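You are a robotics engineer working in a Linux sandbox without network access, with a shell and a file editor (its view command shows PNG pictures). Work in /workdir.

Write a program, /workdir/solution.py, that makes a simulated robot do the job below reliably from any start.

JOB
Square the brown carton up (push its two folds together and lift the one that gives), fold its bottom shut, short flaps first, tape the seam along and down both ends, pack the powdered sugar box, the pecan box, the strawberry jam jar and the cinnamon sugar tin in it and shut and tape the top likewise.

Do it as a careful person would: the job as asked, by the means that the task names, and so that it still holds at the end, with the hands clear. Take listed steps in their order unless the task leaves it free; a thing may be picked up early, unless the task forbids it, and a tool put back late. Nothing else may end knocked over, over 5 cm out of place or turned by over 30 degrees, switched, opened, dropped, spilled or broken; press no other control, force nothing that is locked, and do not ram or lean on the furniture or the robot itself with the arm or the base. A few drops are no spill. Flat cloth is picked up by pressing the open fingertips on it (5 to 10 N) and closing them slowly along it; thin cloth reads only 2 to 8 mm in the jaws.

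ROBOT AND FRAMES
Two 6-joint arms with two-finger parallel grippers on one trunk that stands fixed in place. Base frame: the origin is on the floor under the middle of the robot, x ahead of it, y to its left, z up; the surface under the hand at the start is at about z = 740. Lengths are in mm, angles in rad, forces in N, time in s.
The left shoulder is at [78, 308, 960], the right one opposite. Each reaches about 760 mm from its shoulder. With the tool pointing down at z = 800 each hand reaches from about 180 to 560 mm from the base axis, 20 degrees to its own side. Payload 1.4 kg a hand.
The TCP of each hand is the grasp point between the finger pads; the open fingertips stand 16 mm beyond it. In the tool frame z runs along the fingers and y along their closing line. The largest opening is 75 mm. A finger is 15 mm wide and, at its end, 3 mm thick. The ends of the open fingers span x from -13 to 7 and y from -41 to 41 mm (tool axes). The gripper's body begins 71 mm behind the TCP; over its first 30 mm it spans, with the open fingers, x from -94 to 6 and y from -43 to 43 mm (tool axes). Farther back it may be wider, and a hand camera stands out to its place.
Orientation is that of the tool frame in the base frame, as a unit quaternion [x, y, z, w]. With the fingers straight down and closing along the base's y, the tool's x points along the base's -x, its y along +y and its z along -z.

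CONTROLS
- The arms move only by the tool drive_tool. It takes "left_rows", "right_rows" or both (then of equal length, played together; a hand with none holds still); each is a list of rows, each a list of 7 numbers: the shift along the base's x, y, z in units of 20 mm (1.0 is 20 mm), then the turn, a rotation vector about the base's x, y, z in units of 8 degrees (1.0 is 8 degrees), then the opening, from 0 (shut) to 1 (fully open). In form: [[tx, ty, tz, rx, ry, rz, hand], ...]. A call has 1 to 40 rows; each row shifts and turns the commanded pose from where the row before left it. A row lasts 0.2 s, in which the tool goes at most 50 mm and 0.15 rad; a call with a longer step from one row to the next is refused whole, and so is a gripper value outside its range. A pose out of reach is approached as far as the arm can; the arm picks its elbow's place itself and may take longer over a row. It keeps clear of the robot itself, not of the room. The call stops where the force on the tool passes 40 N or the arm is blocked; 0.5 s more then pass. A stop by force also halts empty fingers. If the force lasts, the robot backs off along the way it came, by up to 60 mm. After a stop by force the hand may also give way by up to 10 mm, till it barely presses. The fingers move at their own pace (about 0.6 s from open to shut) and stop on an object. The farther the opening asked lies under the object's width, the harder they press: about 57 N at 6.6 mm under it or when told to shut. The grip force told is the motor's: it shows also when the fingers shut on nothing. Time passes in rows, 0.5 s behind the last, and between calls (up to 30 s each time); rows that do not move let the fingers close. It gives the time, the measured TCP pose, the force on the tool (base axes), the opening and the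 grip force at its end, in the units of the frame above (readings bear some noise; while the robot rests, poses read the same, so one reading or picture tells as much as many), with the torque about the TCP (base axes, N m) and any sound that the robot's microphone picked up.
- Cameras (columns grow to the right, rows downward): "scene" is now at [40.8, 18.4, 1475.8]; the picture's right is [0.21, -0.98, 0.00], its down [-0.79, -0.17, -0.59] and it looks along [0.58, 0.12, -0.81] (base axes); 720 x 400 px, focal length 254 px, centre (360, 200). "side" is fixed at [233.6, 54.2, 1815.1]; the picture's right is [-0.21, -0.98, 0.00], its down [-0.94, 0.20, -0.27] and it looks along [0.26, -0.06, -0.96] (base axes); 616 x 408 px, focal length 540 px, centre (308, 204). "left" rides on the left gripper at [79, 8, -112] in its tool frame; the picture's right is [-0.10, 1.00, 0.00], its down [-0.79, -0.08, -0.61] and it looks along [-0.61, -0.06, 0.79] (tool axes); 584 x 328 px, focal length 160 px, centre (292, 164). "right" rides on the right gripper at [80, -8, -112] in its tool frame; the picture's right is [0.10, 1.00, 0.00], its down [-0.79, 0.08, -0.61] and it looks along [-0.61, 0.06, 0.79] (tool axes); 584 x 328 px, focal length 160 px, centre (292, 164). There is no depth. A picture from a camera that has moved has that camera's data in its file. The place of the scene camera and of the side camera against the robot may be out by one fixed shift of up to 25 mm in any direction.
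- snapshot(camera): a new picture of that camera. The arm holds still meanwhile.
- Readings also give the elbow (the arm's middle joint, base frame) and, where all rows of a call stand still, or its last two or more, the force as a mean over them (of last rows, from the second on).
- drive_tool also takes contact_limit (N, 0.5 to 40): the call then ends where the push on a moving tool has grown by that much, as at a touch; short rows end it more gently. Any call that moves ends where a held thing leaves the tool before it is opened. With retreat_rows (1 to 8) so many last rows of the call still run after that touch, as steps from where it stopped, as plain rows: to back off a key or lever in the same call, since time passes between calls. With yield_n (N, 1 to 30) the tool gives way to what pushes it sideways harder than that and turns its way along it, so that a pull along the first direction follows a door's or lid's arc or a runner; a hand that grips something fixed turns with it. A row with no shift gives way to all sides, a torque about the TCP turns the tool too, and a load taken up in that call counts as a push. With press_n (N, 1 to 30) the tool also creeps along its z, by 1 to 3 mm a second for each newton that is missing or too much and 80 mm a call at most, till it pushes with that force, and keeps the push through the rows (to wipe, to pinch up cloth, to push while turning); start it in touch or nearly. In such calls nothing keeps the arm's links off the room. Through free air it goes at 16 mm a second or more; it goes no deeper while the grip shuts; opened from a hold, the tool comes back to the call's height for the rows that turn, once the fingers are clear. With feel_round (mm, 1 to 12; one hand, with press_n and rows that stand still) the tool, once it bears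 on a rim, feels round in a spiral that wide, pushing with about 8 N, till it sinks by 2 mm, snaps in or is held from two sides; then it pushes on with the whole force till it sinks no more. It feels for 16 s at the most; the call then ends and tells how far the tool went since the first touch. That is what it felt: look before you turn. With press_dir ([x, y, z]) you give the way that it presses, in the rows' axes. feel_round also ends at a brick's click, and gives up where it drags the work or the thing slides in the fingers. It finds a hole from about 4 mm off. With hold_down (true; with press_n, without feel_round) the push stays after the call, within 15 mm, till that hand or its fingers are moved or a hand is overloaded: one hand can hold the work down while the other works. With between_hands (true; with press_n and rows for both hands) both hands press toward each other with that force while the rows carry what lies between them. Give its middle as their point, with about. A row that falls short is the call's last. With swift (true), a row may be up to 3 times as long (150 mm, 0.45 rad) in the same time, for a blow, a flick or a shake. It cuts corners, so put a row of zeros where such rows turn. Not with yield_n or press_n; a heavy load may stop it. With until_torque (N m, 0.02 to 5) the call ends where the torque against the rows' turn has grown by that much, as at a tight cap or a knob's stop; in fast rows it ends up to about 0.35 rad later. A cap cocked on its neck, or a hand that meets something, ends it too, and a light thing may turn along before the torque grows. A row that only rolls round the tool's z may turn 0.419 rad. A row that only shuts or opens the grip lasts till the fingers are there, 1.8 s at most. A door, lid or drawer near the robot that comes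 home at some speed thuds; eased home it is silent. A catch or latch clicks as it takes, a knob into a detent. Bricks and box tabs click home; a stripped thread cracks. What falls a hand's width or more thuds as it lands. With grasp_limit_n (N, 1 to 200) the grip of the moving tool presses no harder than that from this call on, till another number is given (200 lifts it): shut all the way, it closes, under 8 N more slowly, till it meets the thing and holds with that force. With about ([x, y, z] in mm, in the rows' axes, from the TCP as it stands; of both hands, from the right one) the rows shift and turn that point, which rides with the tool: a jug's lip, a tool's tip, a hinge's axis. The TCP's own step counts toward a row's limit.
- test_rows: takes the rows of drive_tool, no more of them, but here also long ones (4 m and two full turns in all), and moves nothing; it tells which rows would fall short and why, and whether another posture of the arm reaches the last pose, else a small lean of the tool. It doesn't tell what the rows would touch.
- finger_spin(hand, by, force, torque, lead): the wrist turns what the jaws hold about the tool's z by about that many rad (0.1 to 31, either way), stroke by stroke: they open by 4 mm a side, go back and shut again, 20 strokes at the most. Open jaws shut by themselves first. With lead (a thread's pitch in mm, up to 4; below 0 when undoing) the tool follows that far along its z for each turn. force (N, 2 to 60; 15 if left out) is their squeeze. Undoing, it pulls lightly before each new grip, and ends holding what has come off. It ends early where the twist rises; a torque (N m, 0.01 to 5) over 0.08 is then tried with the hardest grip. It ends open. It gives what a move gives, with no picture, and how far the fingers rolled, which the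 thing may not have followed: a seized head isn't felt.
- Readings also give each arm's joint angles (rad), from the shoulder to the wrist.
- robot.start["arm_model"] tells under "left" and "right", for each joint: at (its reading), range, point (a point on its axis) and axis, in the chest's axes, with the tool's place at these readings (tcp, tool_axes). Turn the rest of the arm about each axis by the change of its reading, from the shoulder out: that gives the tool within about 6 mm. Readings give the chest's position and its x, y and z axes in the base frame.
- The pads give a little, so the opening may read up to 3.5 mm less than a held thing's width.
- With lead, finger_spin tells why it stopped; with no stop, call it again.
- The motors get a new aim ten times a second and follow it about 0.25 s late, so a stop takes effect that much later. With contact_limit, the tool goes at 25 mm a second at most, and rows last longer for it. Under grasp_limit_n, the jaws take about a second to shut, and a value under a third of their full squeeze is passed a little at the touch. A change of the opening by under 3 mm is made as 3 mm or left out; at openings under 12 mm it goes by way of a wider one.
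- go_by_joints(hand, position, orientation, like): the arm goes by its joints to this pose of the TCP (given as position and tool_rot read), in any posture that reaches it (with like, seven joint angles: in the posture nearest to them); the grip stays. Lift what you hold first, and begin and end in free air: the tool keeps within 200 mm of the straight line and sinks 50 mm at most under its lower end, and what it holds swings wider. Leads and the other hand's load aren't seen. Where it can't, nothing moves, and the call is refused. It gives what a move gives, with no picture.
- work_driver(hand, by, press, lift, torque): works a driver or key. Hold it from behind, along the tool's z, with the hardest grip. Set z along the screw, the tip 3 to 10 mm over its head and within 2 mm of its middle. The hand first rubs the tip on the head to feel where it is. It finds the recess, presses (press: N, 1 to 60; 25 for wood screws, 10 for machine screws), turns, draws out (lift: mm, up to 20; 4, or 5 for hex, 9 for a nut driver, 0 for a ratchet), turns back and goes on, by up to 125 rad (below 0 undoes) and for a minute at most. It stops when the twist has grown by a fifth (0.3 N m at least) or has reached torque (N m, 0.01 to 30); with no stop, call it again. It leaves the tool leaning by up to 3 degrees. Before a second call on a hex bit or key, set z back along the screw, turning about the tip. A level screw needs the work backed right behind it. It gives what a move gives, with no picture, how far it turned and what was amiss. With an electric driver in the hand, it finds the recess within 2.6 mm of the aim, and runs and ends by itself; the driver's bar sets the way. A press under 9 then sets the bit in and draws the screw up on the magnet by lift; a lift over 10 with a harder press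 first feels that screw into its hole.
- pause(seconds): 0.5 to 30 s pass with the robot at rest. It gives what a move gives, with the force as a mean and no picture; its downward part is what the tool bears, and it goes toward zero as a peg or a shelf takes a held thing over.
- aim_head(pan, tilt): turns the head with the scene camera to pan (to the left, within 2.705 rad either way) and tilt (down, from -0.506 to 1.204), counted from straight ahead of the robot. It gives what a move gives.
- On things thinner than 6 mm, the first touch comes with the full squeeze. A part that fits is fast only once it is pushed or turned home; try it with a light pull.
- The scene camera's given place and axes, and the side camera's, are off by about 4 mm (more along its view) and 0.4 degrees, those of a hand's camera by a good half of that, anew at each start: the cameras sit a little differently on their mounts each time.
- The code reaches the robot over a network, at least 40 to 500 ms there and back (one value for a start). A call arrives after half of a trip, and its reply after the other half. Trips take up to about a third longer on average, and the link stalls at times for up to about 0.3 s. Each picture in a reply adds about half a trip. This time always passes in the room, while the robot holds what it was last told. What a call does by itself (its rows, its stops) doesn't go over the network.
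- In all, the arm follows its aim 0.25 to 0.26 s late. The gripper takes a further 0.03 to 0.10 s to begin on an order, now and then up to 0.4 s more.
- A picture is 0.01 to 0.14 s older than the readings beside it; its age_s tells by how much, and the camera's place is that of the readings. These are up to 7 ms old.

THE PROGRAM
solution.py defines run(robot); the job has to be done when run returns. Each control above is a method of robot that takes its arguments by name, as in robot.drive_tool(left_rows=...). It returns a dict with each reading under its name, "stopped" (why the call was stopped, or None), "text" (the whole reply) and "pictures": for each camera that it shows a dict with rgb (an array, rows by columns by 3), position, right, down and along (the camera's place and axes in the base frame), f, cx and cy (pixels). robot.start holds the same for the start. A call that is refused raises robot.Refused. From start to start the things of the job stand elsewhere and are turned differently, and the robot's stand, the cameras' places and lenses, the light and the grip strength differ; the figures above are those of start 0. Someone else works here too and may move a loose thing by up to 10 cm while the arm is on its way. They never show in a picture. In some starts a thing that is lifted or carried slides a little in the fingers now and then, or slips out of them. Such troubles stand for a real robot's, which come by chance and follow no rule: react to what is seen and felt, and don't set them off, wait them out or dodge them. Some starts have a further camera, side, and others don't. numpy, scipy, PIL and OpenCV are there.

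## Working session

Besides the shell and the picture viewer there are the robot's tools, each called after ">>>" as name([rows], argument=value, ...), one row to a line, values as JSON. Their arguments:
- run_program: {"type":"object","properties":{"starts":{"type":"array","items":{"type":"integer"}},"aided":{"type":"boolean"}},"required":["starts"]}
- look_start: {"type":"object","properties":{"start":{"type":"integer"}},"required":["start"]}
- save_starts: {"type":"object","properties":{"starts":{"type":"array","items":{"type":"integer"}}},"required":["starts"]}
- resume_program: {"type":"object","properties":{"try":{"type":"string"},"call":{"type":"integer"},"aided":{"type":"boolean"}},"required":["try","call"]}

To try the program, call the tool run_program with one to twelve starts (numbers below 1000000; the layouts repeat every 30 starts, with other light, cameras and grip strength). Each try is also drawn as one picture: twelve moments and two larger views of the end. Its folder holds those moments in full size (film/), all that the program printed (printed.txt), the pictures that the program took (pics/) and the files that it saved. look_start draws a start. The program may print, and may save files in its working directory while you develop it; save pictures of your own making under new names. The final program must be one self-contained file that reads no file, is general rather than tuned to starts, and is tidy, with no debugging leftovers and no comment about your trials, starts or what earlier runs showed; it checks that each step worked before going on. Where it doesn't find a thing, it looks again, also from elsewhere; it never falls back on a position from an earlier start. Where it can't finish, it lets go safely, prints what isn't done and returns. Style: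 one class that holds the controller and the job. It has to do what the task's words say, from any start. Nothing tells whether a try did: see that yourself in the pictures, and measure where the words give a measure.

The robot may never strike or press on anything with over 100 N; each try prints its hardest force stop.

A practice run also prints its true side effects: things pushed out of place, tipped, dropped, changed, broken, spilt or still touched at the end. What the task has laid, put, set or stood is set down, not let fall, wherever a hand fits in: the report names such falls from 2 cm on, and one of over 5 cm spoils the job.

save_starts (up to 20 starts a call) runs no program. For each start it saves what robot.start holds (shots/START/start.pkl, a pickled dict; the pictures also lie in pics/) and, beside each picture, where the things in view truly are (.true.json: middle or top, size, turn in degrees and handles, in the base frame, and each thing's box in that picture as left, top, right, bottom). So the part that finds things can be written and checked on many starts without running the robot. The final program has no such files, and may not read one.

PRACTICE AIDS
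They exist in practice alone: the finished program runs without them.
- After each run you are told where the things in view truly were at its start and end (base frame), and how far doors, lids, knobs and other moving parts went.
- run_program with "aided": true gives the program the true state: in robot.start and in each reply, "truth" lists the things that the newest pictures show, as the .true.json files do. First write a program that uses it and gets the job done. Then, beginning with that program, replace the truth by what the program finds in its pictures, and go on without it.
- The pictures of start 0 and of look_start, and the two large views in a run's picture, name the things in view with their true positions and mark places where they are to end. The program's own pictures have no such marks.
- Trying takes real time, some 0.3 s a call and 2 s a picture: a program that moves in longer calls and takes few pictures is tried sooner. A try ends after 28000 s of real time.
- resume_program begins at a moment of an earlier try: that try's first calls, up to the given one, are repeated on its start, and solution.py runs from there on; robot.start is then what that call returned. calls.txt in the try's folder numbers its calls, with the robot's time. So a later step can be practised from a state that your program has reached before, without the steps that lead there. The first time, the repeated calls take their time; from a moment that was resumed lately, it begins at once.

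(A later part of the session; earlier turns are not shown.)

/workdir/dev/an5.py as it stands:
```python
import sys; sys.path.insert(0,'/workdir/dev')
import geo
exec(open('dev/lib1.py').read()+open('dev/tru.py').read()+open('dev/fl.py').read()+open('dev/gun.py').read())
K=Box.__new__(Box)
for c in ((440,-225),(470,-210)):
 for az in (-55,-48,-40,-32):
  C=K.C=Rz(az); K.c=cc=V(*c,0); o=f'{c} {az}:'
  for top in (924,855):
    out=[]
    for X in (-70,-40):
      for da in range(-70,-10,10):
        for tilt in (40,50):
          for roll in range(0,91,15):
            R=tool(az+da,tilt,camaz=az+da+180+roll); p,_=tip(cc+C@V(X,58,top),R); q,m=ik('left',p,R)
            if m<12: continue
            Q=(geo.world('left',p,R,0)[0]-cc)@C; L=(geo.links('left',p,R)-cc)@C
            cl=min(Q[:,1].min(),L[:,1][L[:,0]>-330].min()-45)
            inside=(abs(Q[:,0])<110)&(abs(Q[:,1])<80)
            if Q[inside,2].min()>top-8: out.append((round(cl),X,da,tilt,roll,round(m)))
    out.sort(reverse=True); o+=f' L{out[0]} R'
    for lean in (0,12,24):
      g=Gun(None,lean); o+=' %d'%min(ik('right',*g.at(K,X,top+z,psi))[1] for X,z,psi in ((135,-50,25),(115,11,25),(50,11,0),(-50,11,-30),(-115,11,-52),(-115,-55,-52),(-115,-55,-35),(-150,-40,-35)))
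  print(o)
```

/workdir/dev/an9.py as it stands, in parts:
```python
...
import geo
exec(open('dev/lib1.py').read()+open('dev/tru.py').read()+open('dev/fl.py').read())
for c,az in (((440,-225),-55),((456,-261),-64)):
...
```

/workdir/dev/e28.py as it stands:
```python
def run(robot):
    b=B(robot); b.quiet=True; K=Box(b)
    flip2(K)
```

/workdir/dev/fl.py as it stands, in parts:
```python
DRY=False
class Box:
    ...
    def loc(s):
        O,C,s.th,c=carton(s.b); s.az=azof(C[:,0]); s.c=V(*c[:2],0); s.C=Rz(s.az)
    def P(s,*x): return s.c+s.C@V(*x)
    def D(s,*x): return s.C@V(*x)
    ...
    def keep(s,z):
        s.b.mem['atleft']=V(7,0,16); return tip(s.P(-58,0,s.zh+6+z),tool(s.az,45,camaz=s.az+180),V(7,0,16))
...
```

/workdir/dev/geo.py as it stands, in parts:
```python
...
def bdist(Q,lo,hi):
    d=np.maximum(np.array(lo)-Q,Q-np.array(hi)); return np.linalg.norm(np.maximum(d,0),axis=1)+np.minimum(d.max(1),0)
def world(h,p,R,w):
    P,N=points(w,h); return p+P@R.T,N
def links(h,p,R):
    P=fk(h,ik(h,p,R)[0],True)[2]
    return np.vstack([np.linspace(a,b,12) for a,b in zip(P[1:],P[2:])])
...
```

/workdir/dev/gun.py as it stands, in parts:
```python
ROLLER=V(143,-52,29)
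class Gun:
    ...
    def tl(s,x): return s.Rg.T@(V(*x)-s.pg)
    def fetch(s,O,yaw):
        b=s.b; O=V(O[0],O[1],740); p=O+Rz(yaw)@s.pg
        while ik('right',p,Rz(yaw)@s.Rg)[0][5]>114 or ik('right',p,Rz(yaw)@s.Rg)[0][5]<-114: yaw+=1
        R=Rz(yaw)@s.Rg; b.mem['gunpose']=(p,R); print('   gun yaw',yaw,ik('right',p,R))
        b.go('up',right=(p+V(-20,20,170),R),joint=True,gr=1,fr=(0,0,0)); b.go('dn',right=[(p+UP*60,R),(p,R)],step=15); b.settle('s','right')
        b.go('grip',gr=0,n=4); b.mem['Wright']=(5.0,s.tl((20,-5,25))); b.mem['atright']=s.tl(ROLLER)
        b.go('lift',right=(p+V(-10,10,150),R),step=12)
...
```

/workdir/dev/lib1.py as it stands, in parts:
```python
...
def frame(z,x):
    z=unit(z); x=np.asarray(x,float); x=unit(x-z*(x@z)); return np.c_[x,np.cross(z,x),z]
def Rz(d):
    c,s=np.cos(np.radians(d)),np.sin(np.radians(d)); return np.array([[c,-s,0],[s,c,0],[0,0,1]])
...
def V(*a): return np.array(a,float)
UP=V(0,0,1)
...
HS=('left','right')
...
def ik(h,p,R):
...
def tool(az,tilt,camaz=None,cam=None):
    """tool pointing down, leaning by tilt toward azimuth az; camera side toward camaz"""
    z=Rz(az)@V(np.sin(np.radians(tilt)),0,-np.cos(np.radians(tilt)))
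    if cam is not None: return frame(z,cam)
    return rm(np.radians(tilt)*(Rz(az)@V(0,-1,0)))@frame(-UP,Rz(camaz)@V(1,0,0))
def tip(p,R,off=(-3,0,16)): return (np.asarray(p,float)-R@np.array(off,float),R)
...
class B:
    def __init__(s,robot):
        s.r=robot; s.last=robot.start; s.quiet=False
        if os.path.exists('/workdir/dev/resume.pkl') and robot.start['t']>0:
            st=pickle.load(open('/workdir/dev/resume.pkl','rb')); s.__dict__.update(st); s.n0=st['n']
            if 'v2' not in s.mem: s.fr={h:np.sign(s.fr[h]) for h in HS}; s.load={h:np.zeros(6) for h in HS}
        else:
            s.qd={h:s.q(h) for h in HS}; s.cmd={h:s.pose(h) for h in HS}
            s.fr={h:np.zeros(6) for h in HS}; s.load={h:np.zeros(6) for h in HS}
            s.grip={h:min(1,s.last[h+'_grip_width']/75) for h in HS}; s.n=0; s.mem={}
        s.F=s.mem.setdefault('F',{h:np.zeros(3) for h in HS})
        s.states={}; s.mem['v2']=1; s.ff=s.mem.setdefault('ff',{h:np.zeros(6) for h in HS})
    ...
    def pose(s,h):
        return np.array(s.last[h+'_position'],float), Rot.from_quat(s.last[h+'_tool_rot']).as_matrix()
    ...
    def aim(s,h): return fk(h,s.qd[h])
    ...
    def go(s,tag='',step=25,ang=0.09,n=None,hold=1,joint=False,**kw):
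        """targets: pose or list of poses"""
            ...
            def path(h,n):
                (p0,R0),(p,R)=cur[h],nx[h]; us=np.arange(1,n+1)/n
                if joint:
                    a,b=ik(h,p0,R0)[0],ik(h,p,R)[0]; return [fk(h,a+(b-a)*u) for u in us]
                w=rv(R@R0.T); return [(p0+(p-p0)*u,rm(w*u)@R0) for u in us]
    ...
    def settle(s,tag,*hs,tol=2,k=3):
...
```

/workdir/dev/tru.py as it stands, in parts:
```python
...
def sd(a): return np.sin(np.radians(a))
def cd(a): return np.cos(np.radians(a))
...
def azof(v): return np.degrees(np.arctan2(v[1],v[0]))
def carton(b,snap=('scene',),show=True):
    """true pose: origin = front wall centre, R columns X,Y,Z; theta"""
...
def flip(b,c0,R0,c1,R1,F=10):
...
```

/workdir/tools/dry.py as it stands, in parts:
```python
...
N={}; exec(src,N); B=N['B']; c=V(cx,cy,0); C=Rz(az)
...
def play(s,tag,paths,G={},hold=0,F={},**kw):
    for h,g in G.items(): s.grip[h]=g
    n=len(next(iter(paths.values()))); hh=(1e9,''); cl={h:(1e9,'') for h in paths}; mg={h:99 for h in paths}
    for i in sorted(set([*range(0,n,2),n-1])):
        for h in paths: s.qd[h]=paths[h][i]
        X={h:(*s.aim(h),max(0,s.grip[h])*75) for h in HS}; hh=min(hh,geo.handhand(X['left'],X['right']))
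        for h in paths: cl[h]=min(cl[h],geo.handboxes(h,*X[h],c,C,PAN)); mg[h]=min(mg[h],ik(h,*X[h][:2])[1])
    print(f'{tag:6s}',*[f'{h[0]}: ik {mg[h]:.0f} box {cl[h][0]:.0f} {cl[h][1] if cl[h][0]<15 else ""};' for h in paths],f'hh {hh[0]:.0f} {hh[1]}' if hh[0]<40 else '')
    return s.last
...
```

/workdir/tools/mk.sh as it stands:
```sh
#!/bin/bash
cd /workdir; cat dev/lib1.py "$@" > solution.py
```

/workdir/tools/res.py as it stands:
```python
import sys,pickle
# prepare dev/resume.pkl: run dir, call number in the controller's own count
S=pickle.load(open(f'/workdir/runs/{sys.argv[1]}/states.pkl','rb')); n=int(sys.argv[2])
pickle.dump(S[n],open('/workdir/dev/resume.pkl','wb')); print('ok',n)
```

>>> resume_program(try="runs/064_start0", call=320, aided=true)

```text
start 0: the program ran to its end; ended at 554 s after 26 calls; force stops 0; side effects: none; picture: runs/066_start0/film.png
truly, at the start (base frame, mm): brown carton middle [454.0, -240.0, 742.0], turned -102.0 degrees; powdered sugar box middle [575.0, 171.0, 762.0], turned -152.0 degrees; brown carton inside top [405.0, -230.0, 813.0], turned -102.0 degrees; pecan box middle [491.0, 125.0, 760.0], turned -152.0 degrees; strawberry jam jar middle [622.0, 85.0, 766.0], turned -152.0 degrees; cinnamon sugar tin middle [538.0, 39.0, 764.0], turned -152.0 degrees; brown carton front bottom flap middle [364.0, -221.0, 742.0], turned to 0.0 degrees (shut 90.0, open 0.0); brown carton left bottom flap middle [374.0, -193.0, 748.0], turned to 0.0 degrees (shut 90.0, open 0.0); brown carton back bottom flap middle [335.0, -358.0, 751.0], turned to 0.0 degrees (shut 90.0, open 0.0); brown carton left wall middle [460.0, -211.0, 748.0], turned to 2.0 degrees (shut 90.0, open 0.0); brown carton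 back wall middle [424.0, -377.0, 751.0], turned to 178.0 degrees (shut 90.0, open 0.0); brown carton left top flap middle [545.0, -229.0, 748.0], turned to 0.0 degrees (shut 90.0, open 0.0); brown carton front top flap middle [543.0, -260.0, 742.0], turned to 0.0 degrees (shut 90.0, open 0.0); yellow napkin middle [486.0, 499.0, 764.0], its own corners [[453.0, 529.0, 741.0], [474.0, 381.0, 745.0], [515.0, 525.0, 799.0], [494.0, 623.0, 729.0]], 22% lying open; brown carton back top flap middle [514.0, -396.0, 751.0], turned to 0.0 degrees (shut 90.0, open 0.0); red tape gun middle [509.0, -581.0, 769.0], turned 13.0 degrees
truly, at the end (base frame, mm): brown carton middle [517.0, -226.0, 885.0], turned -66.0 degrees; powdered sugar box middle [575.0, 171.0, 762.0], turned -152.0 degrees; brown carton inside top [562.0, -205.0, 814.0], turned -66.0 degrees; pecan box middle [491.0, 125.0, 760.0], turned -152.0 degrees; strawberry jam jar middle [622.0, 85.0, 766.0], turned -152.0 degrees; cinnamon sugar tin middle [538.0, 39.0, 764.0], turned -152.0 degrees; brown carton left wall middle [475.0, -134.0, 813.0], turned to 88.8 degrees (shut 90.0, open 0.0); brown carton left top flap middle [396.0, -170.0, 813.0], turned to 0.0 degrees (shut 90.0, open 0.0); brown carton right wall middle [559.0, -320.0, 814.0], turned to 88.8 degrees (shut 90.0, open 0.0); brown carton right top flap middle [479.0, -356.0, 814.0], turned to 0.1 degrees (shut 90.0, open 0.0); brown carton left bottom flap middle [537.0, -145.0, 814.0], turned to 89.8 degrees (shut 90.0, open 0.0); brown carton right bottom flap middle [592.0, -266.0, 813.0], turned to 89.8 degrees (shut 90.0, open 0.0); brown carton front top flap middle [433.0, -263.0, 885.0], turned to 1.2 degrees (shut 90.0, open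 0.0); brown carton front bottom flap middle [567.0, -203.0, 850.0], turned to 90.0 degrees (shut 90.0, open 0.0); brown carton back wall middle [518.0, -228.0, 742.0], turned to 91.2 degrees (shut 90.0, open 0.0); brown carton back top flap middle [434.0, -266.0, 742.0], turned to 1.1 degrees (shut 90.0, open 0.0)
truly, parts that move: brown carton front bottom flap turns from 90 (shut) to 0 (open) degrees: 0 at the start, 0 to 90.1 on the way, 90 at the end; brown carton left bottom flap turns from 90 (shut) to 0 (open) degrees: 0 at the start, 0 to 90 on the way, 89.8 at the end; brown carton back bottom flap turns from 90 (shut) to 0 (open) degrees: 0 at the start, 0 to 90.3 on the way, 90.1 at the end; brown carton left wall turns from 90 (shut) to 0 (open) degrees: 2 at the start, 2 to 88.8 on the way, 88.8 at the end; brown carton back wall turns from 90 (shut) to 0 (open) degrees: 178 at the start, 91.2 to 178 on the way, 91.2 at the end; brown carton left top flap turns from 90 (shut) to 0 (open) degrees: 0 at the start, 0 to 0 on the way, 0 at the end; brown carton front top flap turns from 90 (shut) to 0 (open) degrees: 0 at the start, 0 to 1.4 on the way, 1.2 at the end; brown carton back top flap turns from 90 (shut) to 0 (open) degrees: 0 at the start, 0 to 1.4 on the way, 1.1 at the end
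   ~#321 th 89 c [ 456.  -261.5  866.3] Xaz -64 up [  -0. -100.    0.] bB=90 fB=90 lB=90 rB=90 res0 
       l [-106.9  -35.   818.1] F [ 0.1 -0.2 -0. ] r [104.5 -33.9 824.2] F [-0.1 -0.2 -0.1]
   ~#327 th 89 c [ 456.  -261.5  866.3] Xaz -64 up [  -0. -100.    0.] bB=90 fB=90 lB=90 rB=90 res0 
       l [-100.9  -32.8  827.6] F [ 2.9 -0.3  0.1] r [ 97.2 -36.  824.8] F [-3.8  0.2 -0.2]
   ~#329 th 89 c [ 454.7 -258.   866.3] Xaz -64 up [  -0. -100.   -0.] bB=90 fB=90 lB=90 rB=90 res0 
       l [-102.7  -32.6  847.6] F [ 3.  -0.4  0.3] r [ 96.1 -36.3 849.1] F [-3.4  0.   0.5]
   ~#331 th 89 c [ 459.9 -253.   878.9] Xaz -66 up [  6. -99. -11.] bB=90 fB=90 lB=90 rB=90 res0 
       l [-103.6  -25.1  872.4] F [ 5.4 -0.3 -1. ] r [ 95.8 -26.9 874. ] F [-4.   0.1 -0.1]
   ~#333 th 89 c [ 479.9 -245.2  888.6] Xaz -66 up [  4. -90. -44.] bB=90 fB=90 lB=90 rB=90 res1 
       l [-104.6  -15.   891.9] F [ 6.3 -0.2 -1.3] r [ 95.1 -17.2 894.4] F [-3.8 -0.   0.1]
   ~#335 th 89 c [ 473.  -252.3  825.5] Xaz -67 up [  5.  15. -99.] bB=90 fB=90 lB=90 rB=90 res1 
       l [-105.1  -14.8  901.1] F [ 6.6 -0.3 -1.5] r [ 95.  -16.  906.3] F [-3.2  0.3  0. ]
   ~#337 th 89 c [ 472.4 -255.1  831.4] Xaz -67 up [  8.  21. -97.] bB=90 fB=90 lB=90 rB=90 res1 
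       l [-103.2   -0.5  890.6] F [ 5.7 -0.2 -1.7] r [ 96.4  -2.4 890.4] F [-3.7  0.7 -0.5]
   ~#339 th 89 c [ 479.7 -246.8  824.4] Xaz -66 up [  0.  23. -97.] bB=90 fB=90 lB=90 rB=90 res1 
       l [-103.6   20.1  869.6] F [ 6.7 -0.2 -1.6] r [ 95.6  18.  870.5] F [-3.9  0.3 -0.6]
   ~#341 th 89 c [ 507.8 -231.2  813.5] Xaz -65 up [   0.    0. -100.] bB=90 fB=90 lB=90 rB=90 res1 
       l [-102.4   34.7  844.8] F [ 6.8  0.  -1.8] r [ 96.7  33.7 851.3] F [-3.8  1.8 -2.9]
   ~#343 th 89 c [ 517.  -227.1  813.5] Xaz -66 up [   0.   -0. -100.] bB=90 fB=90 lB=90 rB=90 res1 
   ~#346 th 89 c [ 517.2 -227.1  813.4] Xaz -66 up [   0.   -0. -100.] fB=90 lB=90 rB=90 res1
```

```bash
cd /workdir; cat > dev/flip.py <<'E'
def flip2(K,F=5,y0=-25):
    b=K.b; P,D=K.P,K.D
    def at(y,z,out=0,u=0):
        be=52-14*u; RL=tool(K.az,60,camaz=K.az+90+100*u); RR=frame(D(-sd(27),cd(27)*sd(be),-cd(27)*cd(be)),D(0,-cd(be),-sd(be)))
        oR=min([V(-3,g*40.5,16) for g in(1,-1)],key=lambda o:(RR@o)@D(1,0,0)); oL=V(-3,0,16); b.mem['atleft']=oL; b.mem['atright']=oR
        return dict(left=tip(P(-104-out,y,z),RL,oL),right=tip(P(104+out,y,z),RR,oR))
    def rep():
        if DRY: return
        O,C,th,c=carton(b,show=False); print('      ',*[f"{h[0]} {K.C.T@(b.pose(h)[0]+b.pose(h)[1]@b.mem['at'+h]-K.c)}" for h in HS],'c',K.C.T@(c-K.c),'ang %.0f'%np.degrees(np.arctan2(-C[:,1]@D(0,1,0),-C[2,1])),'az %.0f'%azof(C[:,0]))
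    a=at(y0,930,35); b.go('over',**a,gl=0,gr=1,joint=True); b.go('dn',**at(y0,826,20)); b.settle('s','left','right')
    b.go('in',**at(y0,826),step=5); rep()
    b.go('sq',fl=D(F,0,0),fr=D(-F,0,0),n=8); rep()
    for y,z,u in ((-30,860,0),(-40,885,0),(-50,898,0),(-55,900,.3),(-55,900,.6),(-55,900,1),(-45,880,1),(-10,866,1),(25,838,1)):
        b.go('t',**at(y,z,0,u),step=6); rep()
    b.go('rel',fl=(0,0,0),fr=(0,0,0),n=4); b.go('rel',**at(25,842,20,1),step=6); carton(b)
E
python3 tools/dry.py fl.py+flip.py+e28.py 064_start0 320 456 -261.5 -64 918 nolong | cut -c1-90|awk 'NR<4||NR>8'; python3 tools/dry.py fl.py+flip.py+e28.py 064_start0 320 440 -225 -55 918 nolong | cut -c1-90|awk 'NR<4||NR>8'; tools/mk.sh dev/tru.py dev/fl.py dev/gun.py dev/flip.py dev/e28.py
```

```text
over   l: ik 25 box 57 ; r: ik 4 box 31 ; 
dn     l: ik 25 box 34 ; r: ik 19 box 24 ; 
in     l: ik 25 box 14 finger/lw; r: ik 31 box 4 finger/rw; 
t      l: ik 61 box 12 finger/front; r: ik 21 box 4 finger/rw; 
t      l: ik 65 box 12 finger/front; r: ik 17 box 4 finger/rw; 
t      l: ik 65 box 2 finger/lw; r: ik 18 box 4 finger/rw; 
t      l: ik 65 box 0 finger/lw; r: ik 21 box 4 finger/rw; 
t      l: ik 67 box 0 finger/lw; r: ik 24 box 4 finger/rw; 
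rel    l: ik 68 box 1 finger/lw; r: ik 26 box 4 finger/rw; 
rel    l: ik 63 box 6 finger/lw; r: ik 19 box 9 finger/rw; 
over   l: ik 33 box 52 ; r: ik 3 box 38 ; 
dn     l: ik 32 box 34 ; r: ik 12 box 24 ; 
in     l: ik 32 box 14 finger/lw; r: ik 31 box 4 finger/rw; 
t      l: ik 55 box 12 finger/front; r: ik 16 box 4 finger/rw; 
t      l: ik 57 box 12 finger/front; r: ik 12 box 4 finger/rw; 
t      l: ik 55 box 2 finger/lw; r: ik 13 box 4 finger/rw; 
t      l: ik 54 box 0 finger/lw; r: ik 17 box 4 finger/rw; 
t      l: ik 53 box 0 finger/lw; r: ik 19 box 4 finger/rw; 
rel    l: ik 53 box 1 finger/lw; r: ik 22 box 4 finger/rw; 
rel    l: ik 47 box 6 finger/lw; r: ik 13 box 9 finger/rw; 
```

```bash
cd /workdir; sed -i 's/RL=tool(K.az,60,camaz=K.az+90+100\*u)/RL=tool(K.az,60+8*u,camaz=K.az+85+90*u)/' dev/flip.py; tools/mk.sh dev/tru.py dev/fl.py dev/gun.py dev/flip.py dev/e28.py
```

```text
(no output)
```

>>> resume_program(try="runs/064_start0", call=320, aided=true)

```text
start 0: the program ran to its end; ended at 557 s after 30 calls; force stops 0; side effects: none; picture: runs/067_start0/film.png
truly, at the start (base frame, mm): brown carton middle [454.0, -240.0, 742.0], turned -102.0 degrees; powdered sugar box middle [575.0, 171.0, 762.0], turned -152.0 degrees; brown carton inside top [405.0, -230.0, 813.0], turned -102.0 degrees; pecan box middle [491.0, 125.0, 760.0], turned -152.0 degrees; strawberry jam jar middle [622.0, 85.0, 766.0], turned -152.0 degrees; cinnamon sugar tin middle [538.0, 39.0, 764.0], turned -152.0 degrees; brown carton front bottom flap middle [364.0, -221.0, 742.0], turned to 0.0 degrees (shut 90.0, open 0.0); brown carton left bottom flap middle [374.0, -193.0, 748.0], turned to 0.0 degrees (shut 90.0, open 0.0); brown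 carton back bottom flap middle [335.0, -358.0, 751.0], turned to 0.0 degrees (shut 90.0, open 0.0); brown carton left wall middle [460.0, -211.0, 748.0], turned to 2.0 degrees (shut 90.0, open 0.0); brown carton back wall middle [424.0, -377.0, 751.0], turned to 178.0 degrees (shut 90.0, open 0.0); brown carton left top flap middle [545.0, -229.0, 748.0], turned to 0.0 degrees (shut 90.0, open 0.0); brown carton front top flap middle [543.0, -260.0, 742.0], turned to 0.0 degrees (shut 90.0, open 0.0); yellow napkin middle [486.0, 499.0, 764.0], its own corners [[453.0, 529.0, 741.0], [474.0, 381.0, 745.0], [515.0, 525.0, 799.0], [494.0, 623.0, 729.0]], 22% lying open; brown carton back top flap middle [514.0, -396.0, 751.0], turned to 0.0 degrees (shut 90.0, open 0.0); red tape gun middle [509.0, -581.0, 769.0], turned 13.0 degrees
truly, at the end (base frame, mm): brown carton middle [532.0, -221.0, 797.0], turned -66.0 degrees; powdered sugar box middle [575.0, 171.0, 762.0], turned -152.0 degrees; pecan box middle [491.0, 125.0, 760.0], turned -152.0 degrees; strawberry jam jar middle [622.0, 85.0, 766.0], turned -152.0 degrees; cinnamon sugar tin middle [538.0, 39.0, 764.0], turned -152.0 degrees; brown carton left wall middle [426.0, -158.0, 797.0], turned to 88.8 degrees (shut 90.0, open 0.0); brown carton left top flap middle [426.0, -159.0, 885.0], turned to 1.4 degrees (shut 90.0, open 0.0); brown carton right wall middle [507.0, -345.0, 797.0], turned to 88.8 degrees (shut 90.0, open 0.0); brown carton right top flap middle [507.0, -344.0, 885.0], turned to 0.1 degrees (shut 90.0, open 0.0); brown carton left bottom flap middle [441.0, -190.0, 746.0], turned to 89.7 degrees (shut 90.0, open 0.0); brown carton right bottom flap middle [492.0, -312.0, 746.0],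 turned to 89.7 degrees (shut 90.0, open 0.0); brown carton front top flap middle [531.0, -222.0, 889.0], turned to 1.2 degrees (shut 90.0, open 0.0); brown carton back wall middle [401.0, -281.0, 797.0], turned to 91.2 degrees (shut 90.0, open 0.0); brown carton front bottom flap middle [499.0, -235.0, 742.0], turned to 90.0 degrees (shut 90.0, open 0.0); brown carton back top flap middle [402.0, -281.0, 889.0], turned to 1.1 degrees (shut 90.0, open 0.0); brown carton back bottom flap middle [434.0, -267.0, 742.0], turned to 90.1 degrees (shut 90.0, open 0.0)
truly, parts that move: brown carton front bottom flap turns from 90 (shut) to 0 (open) degrees: 0 at the start, 0 to 90.1 on the way, 90 at the end; brown carton left bottom flap turns from 90 (shut) to 0 (open) degrees: 0 at the start, 0 to 90 on the way, 89.7 at the end; brown carton back bottom flap turns from 90 (shut) to 0 (open) degrees: 0 at the start, 0 to 90.3 on the way, 90.1 at the end; brown carton left wall turns from 90 (shut) to 0 (open) degrees: 2 at the start, 2 to 88.8 on the way, 88.8 at the end; brown carton back wall turns from 90 (shut) to 0 (open) degrees: 178 at the start, 91.2 to 178 on the way, 91.2 at the end; brown carton left top flap turns from 90 (shut) to 0 (open) degrees: 0 at the start, 0 to 1.8 on the way, 1.4 at the end; brown carton front top flap turns from 90 (shut) to 0 (open) degrees: 0 at the start, 0 to 1.4 on the way, 1.2 at the end; brown carton back top flap turns from 90 (shut) to 0 (open) degrees: 0 at the start, 0 to 1.4 on the way, 1.1 at the end
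   ~#321 th 89 c [ 456.  -261.5  866.3] Xaz -64 up [   0. -100.   -0.] bB=90 fB=90 lB=90 rB=90 res0 
       l [-107.2  -27.2  820.5] r [105.2 -24.1 826. ] c [  0.    0.  866.3] ang 0 az -64
       l [-103.9  -27.1  826.5] r [ 98.4 -26.3 826.6] c [ -2.6  -0.1 866.3] ang 0 az -64
       l [-106.1  -27.2  854.6] r [ 97.3 -31.3 857.7] c [ -4.4   8.5 883.5] ang 10 az -68
       l [-105.8  -37.7  882.3] r [ 98.2 -41.3 883.4] c [ -1.1  -4.9 829.3] ang 112 az -67
       l [-105.9  -47.3  893.3] r [ 98.5 -49.7 898.6] c [  3.  -13.3 836.3] ang 116 az -69
       l [-105.4  -53.5  896.1] r [ 98.3 -55.9 900.5] c [  4.1 -22.8 837.9] ang 119 az -69
       l [-105.2  -55.3  896.2] r [ 98.5 -55.8 900.3] c [  3.5 -25.8 837.8] ang 121 az -69
       l [-105.   -54.8  896.1] r [ 97.9 -55.9 901.3] c [  3.2 -26.7 838.4] ang 123 az -69
       l [-103.5  -49.8  882.2] r [ 99.5 -45.8 887.4] c [ -0.1 -20.6 832. ] ang 124 az -68
       l [-102.1  -10.2  870.3] r [ 99.7  -6.  877.6] c [ -0.9   3.8 829.7] ang 140 az -67
       l [-104.2   24.4  837.9] r [ 96.1  26.9 841.8] c [ -3.9  14.4 800.5] ang -180 az -66
   ~#350 th 89 c [ 466.5 -251.2  797.3] Xaz -67 up [  0. 100.   0.] bB=90 fB=90 lB=90 rB=90 res0
```

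```bash
cd /workdir
cat >> dev/gun.py <<'E'
    def tape(s,K,top):
        b=s.b; P,D=K.P,K.D; dX=0
        def pos():
            p,R=b.pose('right'); return K.C.T@(p+R@s.tl(ROLLER)-K.c)-UP*top
        def mv(t,X,z,psi,f=None,**k):
            if f is not None: k['fr']=D(f[0],0,f[1])
            b.go(t,right=s.at(K,X+dX,top+z,psi),**k)
            if not DRY: print('   ',t,'roller',pos(),b.last['stopped'] or '')
        mv('pre',135,-46,28); b.settle('s','right')
        mv('in',113,-46,28,step=6); mv('pr',113,-46,28,(-4.5,0),n=5,hold=2)
        if not DRY: dX=pos()[0]-113
        for z in (-28,-10): mv('up',115,z,28,step=4)
        mv('c1',113,6,26,(-1,0),n=5); mv('c2',100,13,24,(0,0),n=4); mv('c3',96,11,22,(0,-6),n=4)
        mv('al',55,11,14,step=6); mv('al',15,11,12,step=6); carton(b)
        p,R=b.aim('left'); b.go('off',fl=(0,0,0),n=3); b.mem['atleft']=V(-3,0,16)
        RL=tool(K.az-40,50,camaz=K.az-40+240); br=lambda z:tip(P(-70,58,top+z),RL)
        b.go('off',left=[(p+D(-15,0,25),R),br(25)],gl=0); b.go('on',left=br(0),step=8); b.go('pr',fl=-UP*10,n=4); K.rep('left')
        mv('al',-40,11,-15,step=6); mv('al',-96,11,-45,step=6); carton(b)
        mv('c',-104,11,-50,(0,-1.5),n=4); mv('c',-118,6,-52,(0,0),n=4); mv('c',-116,-9,-52,n=4); mv('pr',-115,-9,-52,(4,0),n=5); K.rep('left')
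        for z in (-27,-46): mv('dn',-115,z,-52,step=4)
        K.rep('left'); mv('cut',-118,-46,-40,(0,0),n=4); mv('cut',-150,-35,-35,step=8); carton(b)
E
cat > dev/e29.py <<'E'
def run(robot):
    b=B(robot); b.quiet=True; K=Box(b); P,D=K.P,K.D; g=Gun(b,12); top=924
    b.go('hold',fl=-UP*7,n=4)
    R=tool(K.az+90,40,camaz=K.az); b.mem['atright']=V(-3,0,16)
    if not DRY:
        b.go('o',right=[(b.aim('right')[0]+UP*20+D(10,-90,0),None),tip(P(85,-100,900),R)],gr=0)
        for y in (-70,-58,-48,-38):
            b.go('push',right=tip(P(85,y,900),R),fr=D(0,2,0),step=4); K.rep('left')
            if azof(carton(b,(),False)[1][:,0])>-56: break
        b.go('o',right=[tip(P(85,-100,900),R),tip(P(120,-110,960),R)],fr=(0,0,0))
    K.loc(); b.go('hold',left=K.keep(0))
    g.fetch((509,-581),13)
    b.go('carry',right=[(V(440,-520,1020),tool(10,40,cam=V(0,1,0))),g.at(K,190,top+10,25)],joint=True); K.loc()
    g.tape(K,top)
E
python3 tools/dry.py fl.py+gun.py+e29.py 060_start0 251 440 -222 -55 918 nolong | cut -c1-100; tools/mk.sh dev/tru.py dev/fl.py dev/gun.py dev/e29.py; python3 tools/res.py 060_start0 251; python3 dev/an5.py
```

```text
hold   l: ik 41 box 40 ; hh 6 finger/rail
hold   l: ik 43 box 32 ; hh 7 finger/rail
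   gun yaw 20 (array([-47.5,  53.8,  78.3,  43.3,  11.1, 113. ]), np.float64(5.02439835319764))
up     r: ik 5 box 44 ; hh 14 finger/finger
dn     r: ik 5 box 27 ; 
grip   r: ik 5 box 27 ; 
lift   r: ik 5 box 38 ; 
   !! unreachable carry right [ 618.8 -477.4 1112.3] [-32.9  60.   13.8  49.5  69.9  -6.2] -20.50661
carry  r: ik -8 box 182 ; 
pre    r: ik 18 box 143 ; 
in     r: ik 19 box 125 ; 
pr     r: ik 20 box 125 ; 
up     r: ik 20 box 128 ; 
up     r: ik 20 box 139 ; 
c1     r: ik 20 box 150 ; 
c2     r: ik 21 box 157 ; 
c3     r: ik 22 box 153 ; 
al     r: ik 24 box 144 ; 
al     r: ik 30 box 140 ; 
off    l: ik 44 box 32 ; 
off    l: ik 9 box 29 ; 
on     l: ik 12 box 4 finger/back; 
pr     l: ik 19 box 4 finger/back; 
al     r: ik 36 box 141 ; 
al     r: ik 35 box 143 ; 
c      r: ik 34 box 154 ; 
c      r: ik 34 box 158 ; 
c      r: ik 31 box 150 ; 
pr     r: ik 31 box 150 ; 
dn     r: ik 28 box 139 ; 
dn     r: ik 25 box 128 ; 
cut    r: ik 25 box 121 ; 
cut    r: ik 28 box 127 ; 
ok 251
(440, -225) -55: L(49, -70, -40, 50, 60, 17) R 12 19 -23 L(49, -70, -40, 50, 60, 31) R 3 13 24
(440, -225) -48: L(51, -70, -50, 50, 60, 17) R 4 14 -57 L(51, -70, -50, 50, 60, 31) R -3 5 -21
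(440, -225) -40: L(53, -70, -60, 50, 60, 20) R -1 -31 -96 L(53, -70, -60, 50, 60, 33) R -13 -4 -62
(440, -225) -32: L(54, -70, -70, 50, 60, 22) R -4 -76 -134 L(54, -70, -70, 50, 60, 34) R -20 -45 -102
(470, -210) -55: L(37, -70, -30, 50, 60, 27) R 17 22 -34 L(47, -70, -40, 50, 60, 16) R 8 18 14
(470, -210) -48: L(49, -70, -40, 50, 60, 27) R 9 7 -68 L(51, -70, -50, 50, 60, 16) R 2 9 -33
(470, -210) -40: L(51, -70, -50, 50, 60, 30) R 1 -42 -108 L(53, -70, -60, 50, 60, 19) R -7 -12 -75
(470, -210) -32: L(53, -70, -60, 50, 60, 32) R -3 -85 -148 L(54, -70, -70, 50, 60, 22) R -16 -56 -116
```

```bash
cd /workdir; python3 - <<'E'
s=open('tools/dry.py').read()
s=s.replace("        for h in paths: cl[h]=min(","""        if s.mem.get('Wright'):
            g=N['Gun'](None,N.get('LEAN',12)); p,R=s.aim('right'); Q=np.array([p+R@g.tl((x,y,z)) for z in (0,58) for x,y in [(33+54*np.cos(a),8+54*np.sin(a)) for a in np.arange(0,6.2,.4)]+[(132,-26),(110,-25),(110,-55)]]+[p+R@g.tl((x,y,z)) for x in range(-153,-29,20) for y in (-28,-6) for z in (18,40)])
            L=geo.world('left',*X['left'])[0][::3]; A=geo.links('left',*X['left'][:2]); d=min(np.linalg.norm(Q[:,None]-L[None],axis=2).min(),np.linalg.norm(Q[:,None]-A[None],axis=2).min()-45); hh=min(hh,(d,'gun/left'))
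            if 'right' in paths: cl['right']=min(cl['right'],(min(geo.bdist((Q-c)@C,*v).min() for v in PAN.values()),'gun'))
        for h in paths: cl[h]=min(""")
open('tools/dry.py','w').write(s)
E
sed -i 's/g.at(K,190,top+10,25)/g.at(K,160,top-15,25)/' dev/e29.py;  python3 tools/dry.py fl.py+gun.py+e29.py 060_start0 251 440 -222 -55 918 nolong | cut -c1-100 | tail -24;  tools/mk.sh dev/tru.py dev/fl.py dev/gun.py dev/e29.py
```

```text
pre    r: ik 19 box 44 ; 
in     r: ik 19 box 22 ; 
pr     r: ik 20 box 22 ; 
up     r: ik 20 box 22 ; 
up     r: ik 20 box 26 ; 
c1     r: ik 20 box 36 ; 
c2     r: ik 21 box 29 ; 
c3     r: ik 22 box 25 ; 
al     r: ik 24 box 17 ; 
al     r: ik 30 box 30 ; 
off    l: ik 44 box 32 ; 
off    l: ik 9 box 29 ; 
on     l: ik 12 box 4 finger/back; 
pr     l: ik 19 box 4 finger/back; 
al     r: ik 36 box 44 ; 
al     r: ik 35 box 34 ; hh 23 gun/left
c      r: ik 34 box 41 ; hh 28 gun/left
c      r: ik 34 box 38 ; hh 25 gun/left
c      r: ik 31 box 23 ; hh 25 gun/left
pr     r: ik 31 box 23 ; hh 27 gun/left
dn     r: ik 28 box 6 gun; hh 27 gun/left
dn     r: ik 25 box 4 gun; hh 24 gun/left
cut    r: ik 25 box 1 gun; hh 26 gun/left
cut    r: ik 28 box 8 gun; hh 26 gun/left
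```

```bash
cd /workdir; sed -i 's/,-52,/,-56,/g' dev/gun.py; sed -i 's/ROLLER=V(143,-56,29)/ROLLER=V(143,-52,29)/' dev/gun.py; head -1 dev/gun.py; python3 tools/dry.py fl.py+gun.py+e29.py 060_start0 251 440 -222 -55 918 nolong | cut -c1-100 | tail -6;  tools/mk.sh dev/tru.py dev/fl.py dev/gun.py dev/e29.py
```

```text
ROLLER=V(143,-52,29)
c      r: ik 30 box 24 ; hh 23 gun/left
pr     r: ik 30 box 23 ; hh 24 gun/left
dn     r: ik 27 box 7 gun; hh 23 gun/left
dn     r: ik 24 box 6 gun; hh 23 gun/left
cut    r: ik 24 box 1 gun; hh 24 gun/left
cut    r: ik 28 box 8 gun; hh 26 gun/left
```

>>> resume_program(try="runs/060_start0", call=251, aided=true)

```text
start 0: the program ran to its end; ended at 492 s after 53 calls; force stops 0; side effects: brunch carton back bottom is still touched; gc gun is still touched; picture: runs/068_start0/film.png
truly, at the start (base frame, mm): brown carton middle [454.0, -240.0, 742.0], turned -102.0 degrees; powdered sugar box middle [575.0, 171.0, 762.0], turned -152.0 degrees; brown carton inside top [405.0, -230.0, 813.0], turned -102.0 degrees; pecan box middle [491.0, 125.0, 760.0], turned -152.0 degrees; strawberry jam jar middle [622.0, 85.0, 766.0], turned -152.0 degrees; cinnamon sugar tin middle [538.0, 39.0, 764.0], turned -152.0 degrees; brown carton front bottom flap middle [364.0, -221.0, 742.0], turned to 0.0 degrees (shut 90.0, open 0.0); brown carton left bottom flap middle [374.0, -193.0, 748.0], turned to 0.0 degrees (shut 90.0, open 0.0); brown carton back bottom flap middle [335.0, -358.0, 751.0], turned to 0.0 degrees (shut 90.0, open 0.0); brown carton left wall middle [460.0, -211.0, 748.0], turned to 2.0 degrees (shut 90.0, open 0.0); brown carton back wall middle [424.0, -377.0, 751.0], turned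 to 178.0 degrees (shut 90.0, open 0.0); brown carton left top flap middle [545.0, -229.0, 748.0], turned to 0.0 degrees (shut 90.0, open 0.0); brown carton front top flap middle [543.0, -260.0, 742.0], turned to 0.0 degrees (shut 90.0, open 0.0); yellow napkin middle [486.0, 499.0, 764.0], its own corners [[453.0, 529.0, 741.0], [474.0, 381.0, 745.0], [515.0, 525.0, 799.0], [494.0, 623.0, 729.0]], 22% lying open; brown carton back top flap middle [514.0, -396.0, 751.0], turned to 0.0 degrees (shut 90.0, open 0.0); red tape gun middle [509.0, -581.0, 769.0], turned 13.0 degrees
truly, at the end (base frame, mm): brown carton middle [325.0, -131.0, 866.0], turned -81.0 degrees; powdered sugar box middle [575.0, 171.0, 762.0], turned -152.0 degrees; brown carton inside top [397.0, -120.0, 914.0], turned -81.0 degrees; pecan box middle [491.0, 125.0, 760.0], turned -152.0 degrees; strawberry jam jar middle [622.0, 85.0, 766.0], turned -152.0 degrees; cinnamon sugar tin middle [538.0, 39.0, 764.0], turned -152.0 degrees; brown carton back bottom flap middle [434.0, -121.0, 919.0], turned to 90.3 degrees (shut 90.0, open 0.0); brown carton back wall middle [468.0, -116.0, 862.0], turned to 92.8 degrees (shut 90.0, open 0.0); brown carton left bottom flap middle [387.0, -58.0, 916.0], turned to 90.0 degrees (shut 90.0, open 0.0); red tape gun middle [360.0, -59.0, 1076.0], turned -52.0 degrees; brown carton front bottom flap middle [362.0, -125.0, 921.0], turned to 90.2 degrees (shut 90.0, open 0.0); brown carton right bottom flap middle [410.0, -188.0, 916.0], turned to 90.0 degrees (shut 90.0, open 0.0); brown carton left wall middle [381.0, -22.0, 864.0], turned to 87.2 degrees (shut 90.0, open 0.0); brown carton left top flap middle [379.0, -23.0, 777.0], turned to -0.0 degrees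 (shut 90.0, open 0.0); toppings tray middle [556.0, 106.0, 746.0], turned -152.0 degrees; carton leaflet middle [807.0, -213.0, 873.0], turned -90.0 degrees
truly, parts that move: brown carton front bottom flap turns from 90 (shut) to 0 (open) degrees: 0 at the start, 0 to 90.3 on the way, 90.2 at the end; brown carton left bottom flap turns from 90 (shut) to 0 (open) degrees: 0 at the start, 0 to 90 on the way, 90 at the end; brown carton back bottom flap turns from 90 (shut) to 0 (open) degrees: 0 at the start, 0 to 90.3 on the way, 90.3 at the end; brown carton left wall turns from 90 (shut) to 0 (open) degrees: 2 at the start, 2 to 90 on the way, 87.2 at the end; brown carton back wall turns from 90 (shut) to 0 (open) degrees: 178 at the start, 90 to 178 on the way, 92.8 at the end; brown carton left top flap turns from 90 (shut) to 0 (open) degrees: 0 at the start, 0 to 0 on the way, -0 at the end; brown carton front top flap turns from 90 (shut) to 0 (open) degrees: 0 at the start, -1.6 to 4.1 on the way, 0.1 at the end; brown carton back top flap turns from 90 (shut) to 0 (open) degrees: 0 at the start, 0 to 0 on the way, 0 at the end
18.6   26.2 -125.9] -7.866779493668005
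   !! unreachable o right [ 386.5 -391.   972.3] [ -25.1  -15.1  130.2   37.2   30.1 -133.7] -15.72915215946108
   ~#264 th 87 c [ 455.  -216.5  866.3] Xaz -56 up [   0. -100.   -0.] bB=90 fB=90 lB=90 rB=90 res1 
   gun yaw 20 (array([-47.5,  53.8,  78.3,  43.3,  11.1, 113. ]), np.float64(5.02439835319764))
   ~#272 th 88 c [ 458.  -215.1  866.2] Xaz -56 up [  -0. -100.   -0.] bB=90 fB=90 lB=90 rB=90 fT=-2 res1 
    pre roller [131.4   1.5 -42.1] 
    in roller [114.    1.4 -44. ] 
   >> heard: rip
    pr roller [106.7  -0.5 -45.1] 
   >> heard: rip
    up roller [107.1   0.4 -25.7] 
   >> heard: rip
    up roller [106.8   0.3  -6.8] 
    c1 roller [95.3 -1.5 12.1] 
    c2 roller [96.1  2.  16.3] 
   >> heard: rip
    c3 roller [114.    1.5 -13.7] 
    al roller [110.4  -0.2 -14. ] 
   >> heard: rip
    al roller [107.6   2.6  -6.7] 
   ~#285 th 88 c [ 458.  -214.6  866.5] Xaz -56 up [   0. -100.   -0.] bB=90 fB=90 lB=90 rB=90 fT=-2 res0 
   !! unreachable off left [ 465.5 -111.2  958.1] [-33.6  69.2  13.8  68.  -42.7  -9.3] -18.423823761936376
   !! unreachable on left [ 465.5 -111.2  933.1] [-33.6  71.8  13.8  65.4 -42.7  -9.3] -10.06292407045288
   !! unreachable pr left [ 465.4 -111.2  933.1] [-33.6  70.9  15.5  64.6 -42.7  -9.3] -8.252029032118847
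       l e [-11.9  -7.9   1.6] F [  0.8  -0.6 -14.3]
   ~#290 th 90 c [ 414.5 -149.5  866.3] Xaz -59 up [   0. -100.   -0.] bB=90 fB=90 lB=90 rB=90 res1 
    al roller [  5.7 -40.1 -14.2] 
   >> heard: rip
    al roller [-89.1 -11.2   3.5] 
   ~#293 th 87 c [ 390.7 -124.   865.2] Xaz -81 up [   0. -100.   -2.] bB=90 fB=90 lB=90 rB=90 res1 
    c roller [-114.2    2.2    5.5] 
    c roller [-117.3   -1.1   13.1] 
    c roller [-122.8    7.     6.2] 
   >> the left forearm leant on something, up to 5 N
    pr roller [-103.7   -5.3   15.9] 
       l e [-18.7  -7.8  -1.4] F [  4.5  -0.6 -13.6]
   ~#298 th 87 c [ 394.8 -123.5  864.7] Xaz -81 up [  -0. -100.   -2.] bB=90 fB=90 lB=90 rB=90 res1 
   >> the left forearm leant on something, up to 5 N
    dn roller [-85.2 -18.9   2.6] 
   >> heard: rip
    dn roller [-65.6 -29.6  -0.2] 
       l e [-17.8  -6.1  -1.9] F [  4.5  -0.9 -13.8]
   ~#301 th 87 c [ 396.7 -123.2  864.3] Xaz -81 up [   0. -100.   -3.] bB=90 fB=90 lB=90 rB=90 res1 
   >> heard: rip
    cut roller [-103.6   18.6    5.8] 
    cut roller [-144.2   22.2    7.7] 
   ~#304 th 87 c [ 396.6 -123.2  864.3] Xaz -81 up [   0. -100.   -3.] bB=90 fB=90 lB=90 rB=90 res1
```

```bash
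cd /workdir
cat > dev/an10.py <<'E'
import sys; sys.path.insert(0,'/workdir/dev')
import geo
from scipy.spatial import cKDTree
exec(open('dev/lib1.py').read()+open('dev/tru.py').read()+open('dev/fl.py').read()+open('dev/gun.py').read())
K=Box.__new__(Box)
GP=[(x,y,z) for z in (0,29,58) for x,y in [(33+54*np.cos(a),8+54*np.sin(a)) for a in np.arange(0,6.2,.25)]+[(33,8),(10,8),(55,8),(132,-26),(110,-25),(110,-55),(143,-52)]]+[(x,y,z) for x in range(-153,-29,12) for y in (-28,-6) for z in (18,40)]
def scan(c,az,top):
    C=K.C=Rz(az); K.c=cc=V(*c,0); best=[]
    for lean in (6,14,22):
        g=Gun(None,lean,-50); best.append((min(ik('right',*g.at(K,X,top+z,psi))[1] for X,z,psi in ((135,-46,20),(110,11,20),(50,11,5),(-50,11,-30),(-115,11,-55),(-115,-46,-55),(-145,-40,-45))),lean))
    mr,lean=max(best); g=Gun(None,lean,-50); Q=[]
    for X,z,psi in ((-20,11,-5),(-60,11,-30),(-115,11,-55),(-115,-46,-55)):
        p,R=g.at(K,X,top+z,psi); Q+=[p+R@g.tl(x) for x in GP]
    T=cKDTree(Q); out=[]
    for da in range(-60,-10,10):
      for tilt in (45,55,65):
        for roll in (30,60,90):
            R=tool(az+da,tilt,camaz=az+da+180+roll); p,_=tip(cc+C@V(-70,60,top),R); m=min(ik('left',p,R)[1],ik('left',p+UP*20,R)[1])
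            if m<3: continue
            W=geo.world('left',p,R,0)[0][::4]; Wc=(W-cc)@C; inside=(abs(Wc[:,0])<108)&(abs(Wc[:,1])<78)
            if Wc[inside,2].min()<top-8: continue
            cl=min(T.query(W)[0].min(),T.query(geo.links('left',p,R))[0].min()-42); out.append((round(cl),round(m),da,tilt,roll))
    return round(mr),lean,max(out) if out else None
for top in (924,855):
  for az in (-62,-55,-48,-42):
    print(top,az,*[f'{c}:{scan(c,az,top)}'.replace(' ','') for c in ((410,-225),(430,-225),(450,-225),(430,-245),(430,-205))])
E
python3 dev/an10.py
```

```text
924 -62 (410,-225):(25,14,(30,31,-40,65,60)) (430,-225):(27,22,(30,22,-40,65,60)) (450,-225):(29,22,(20,36,-30,65,60)) (430,-245):(27,22,(30,14,-40,65,60)) (430,-205):(28,14,(23,27,-40,65,90))
924 -55 (410,-225):(25,22,(31,29,-50,65,60)) (430,-225):(25,22,(31,19,-50,65,60)) (450,-225):(26,22,(30,34,-40,65,60)) (430,-245):(24,22,(31,12,-50,65,60)) (430,-205):(27,22,(31,25,-50,65,60))
924 -48 (410,-225):(20,22,(31,34,-50,65,60)) (430,-225):(13,14,(31,33,-50,65,60)) (450,-225):(14,14,(31,32,-50,65,60)) (430,-245):(10,14,(31,34,-50,65,60)) (430,-205):(19,22,(31,32,-50,65,60))
924 -42 (410,-225):(7,14,(31,40,-50,65,60)) (430,-225):(7,14,(31,38,-50,65,60)) (450,-225):(7,14,(31,37,-50,65,60)) (430,-245):(5,14,(31,40,-50,65,60)) (430,-205):(10,14,(31,37,-50,65,60))
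855 -62 (410,-225):(24,22,(31,8,-50,65,60)) (430,-225):(27,22,(25,37,-30,65,60)) (450,-225):(29,22,(23,17,-40,65,90)) (430,-245):(27,22,(30,26,-40,65,60)) (430,-205):(26,14,(23,28,-40,65,90))
855 -55 (410,-225):(21,22,(31,29,-50,65,60)) (430,-225):(21,22,(31,28,-50,65,60)) (450,-225):(22,22,(31,16,-50,65,60)) (430,-245):(17,22,(31,25,-50,65,60)) (430,-205):(26,22,(31,27,-50,65,60))
855 -48 (410,-225):(12,22,(31,34,-50,65,60)) (430,-225):(12,22,(31,33,-50,65,60)) (450,-225):(12,22,(31,32,-50,65,60)) (430,-245):(8,22,(31,34,-50,65,60)) (430,-205):(16,22,(31,32,-50,65,60))
855 -42 (410,-225):(4,22,(31,40,-50,65,60)) (430,-225):(4,22,(31,38,-50,65,60)) (450,-225):(-3,14,(31,37,-50,65,60)) (430,-245):(-4,22,(31,40,-50,65,60)) (430,-205):(8,22,(31,37,-50,65,60))
```

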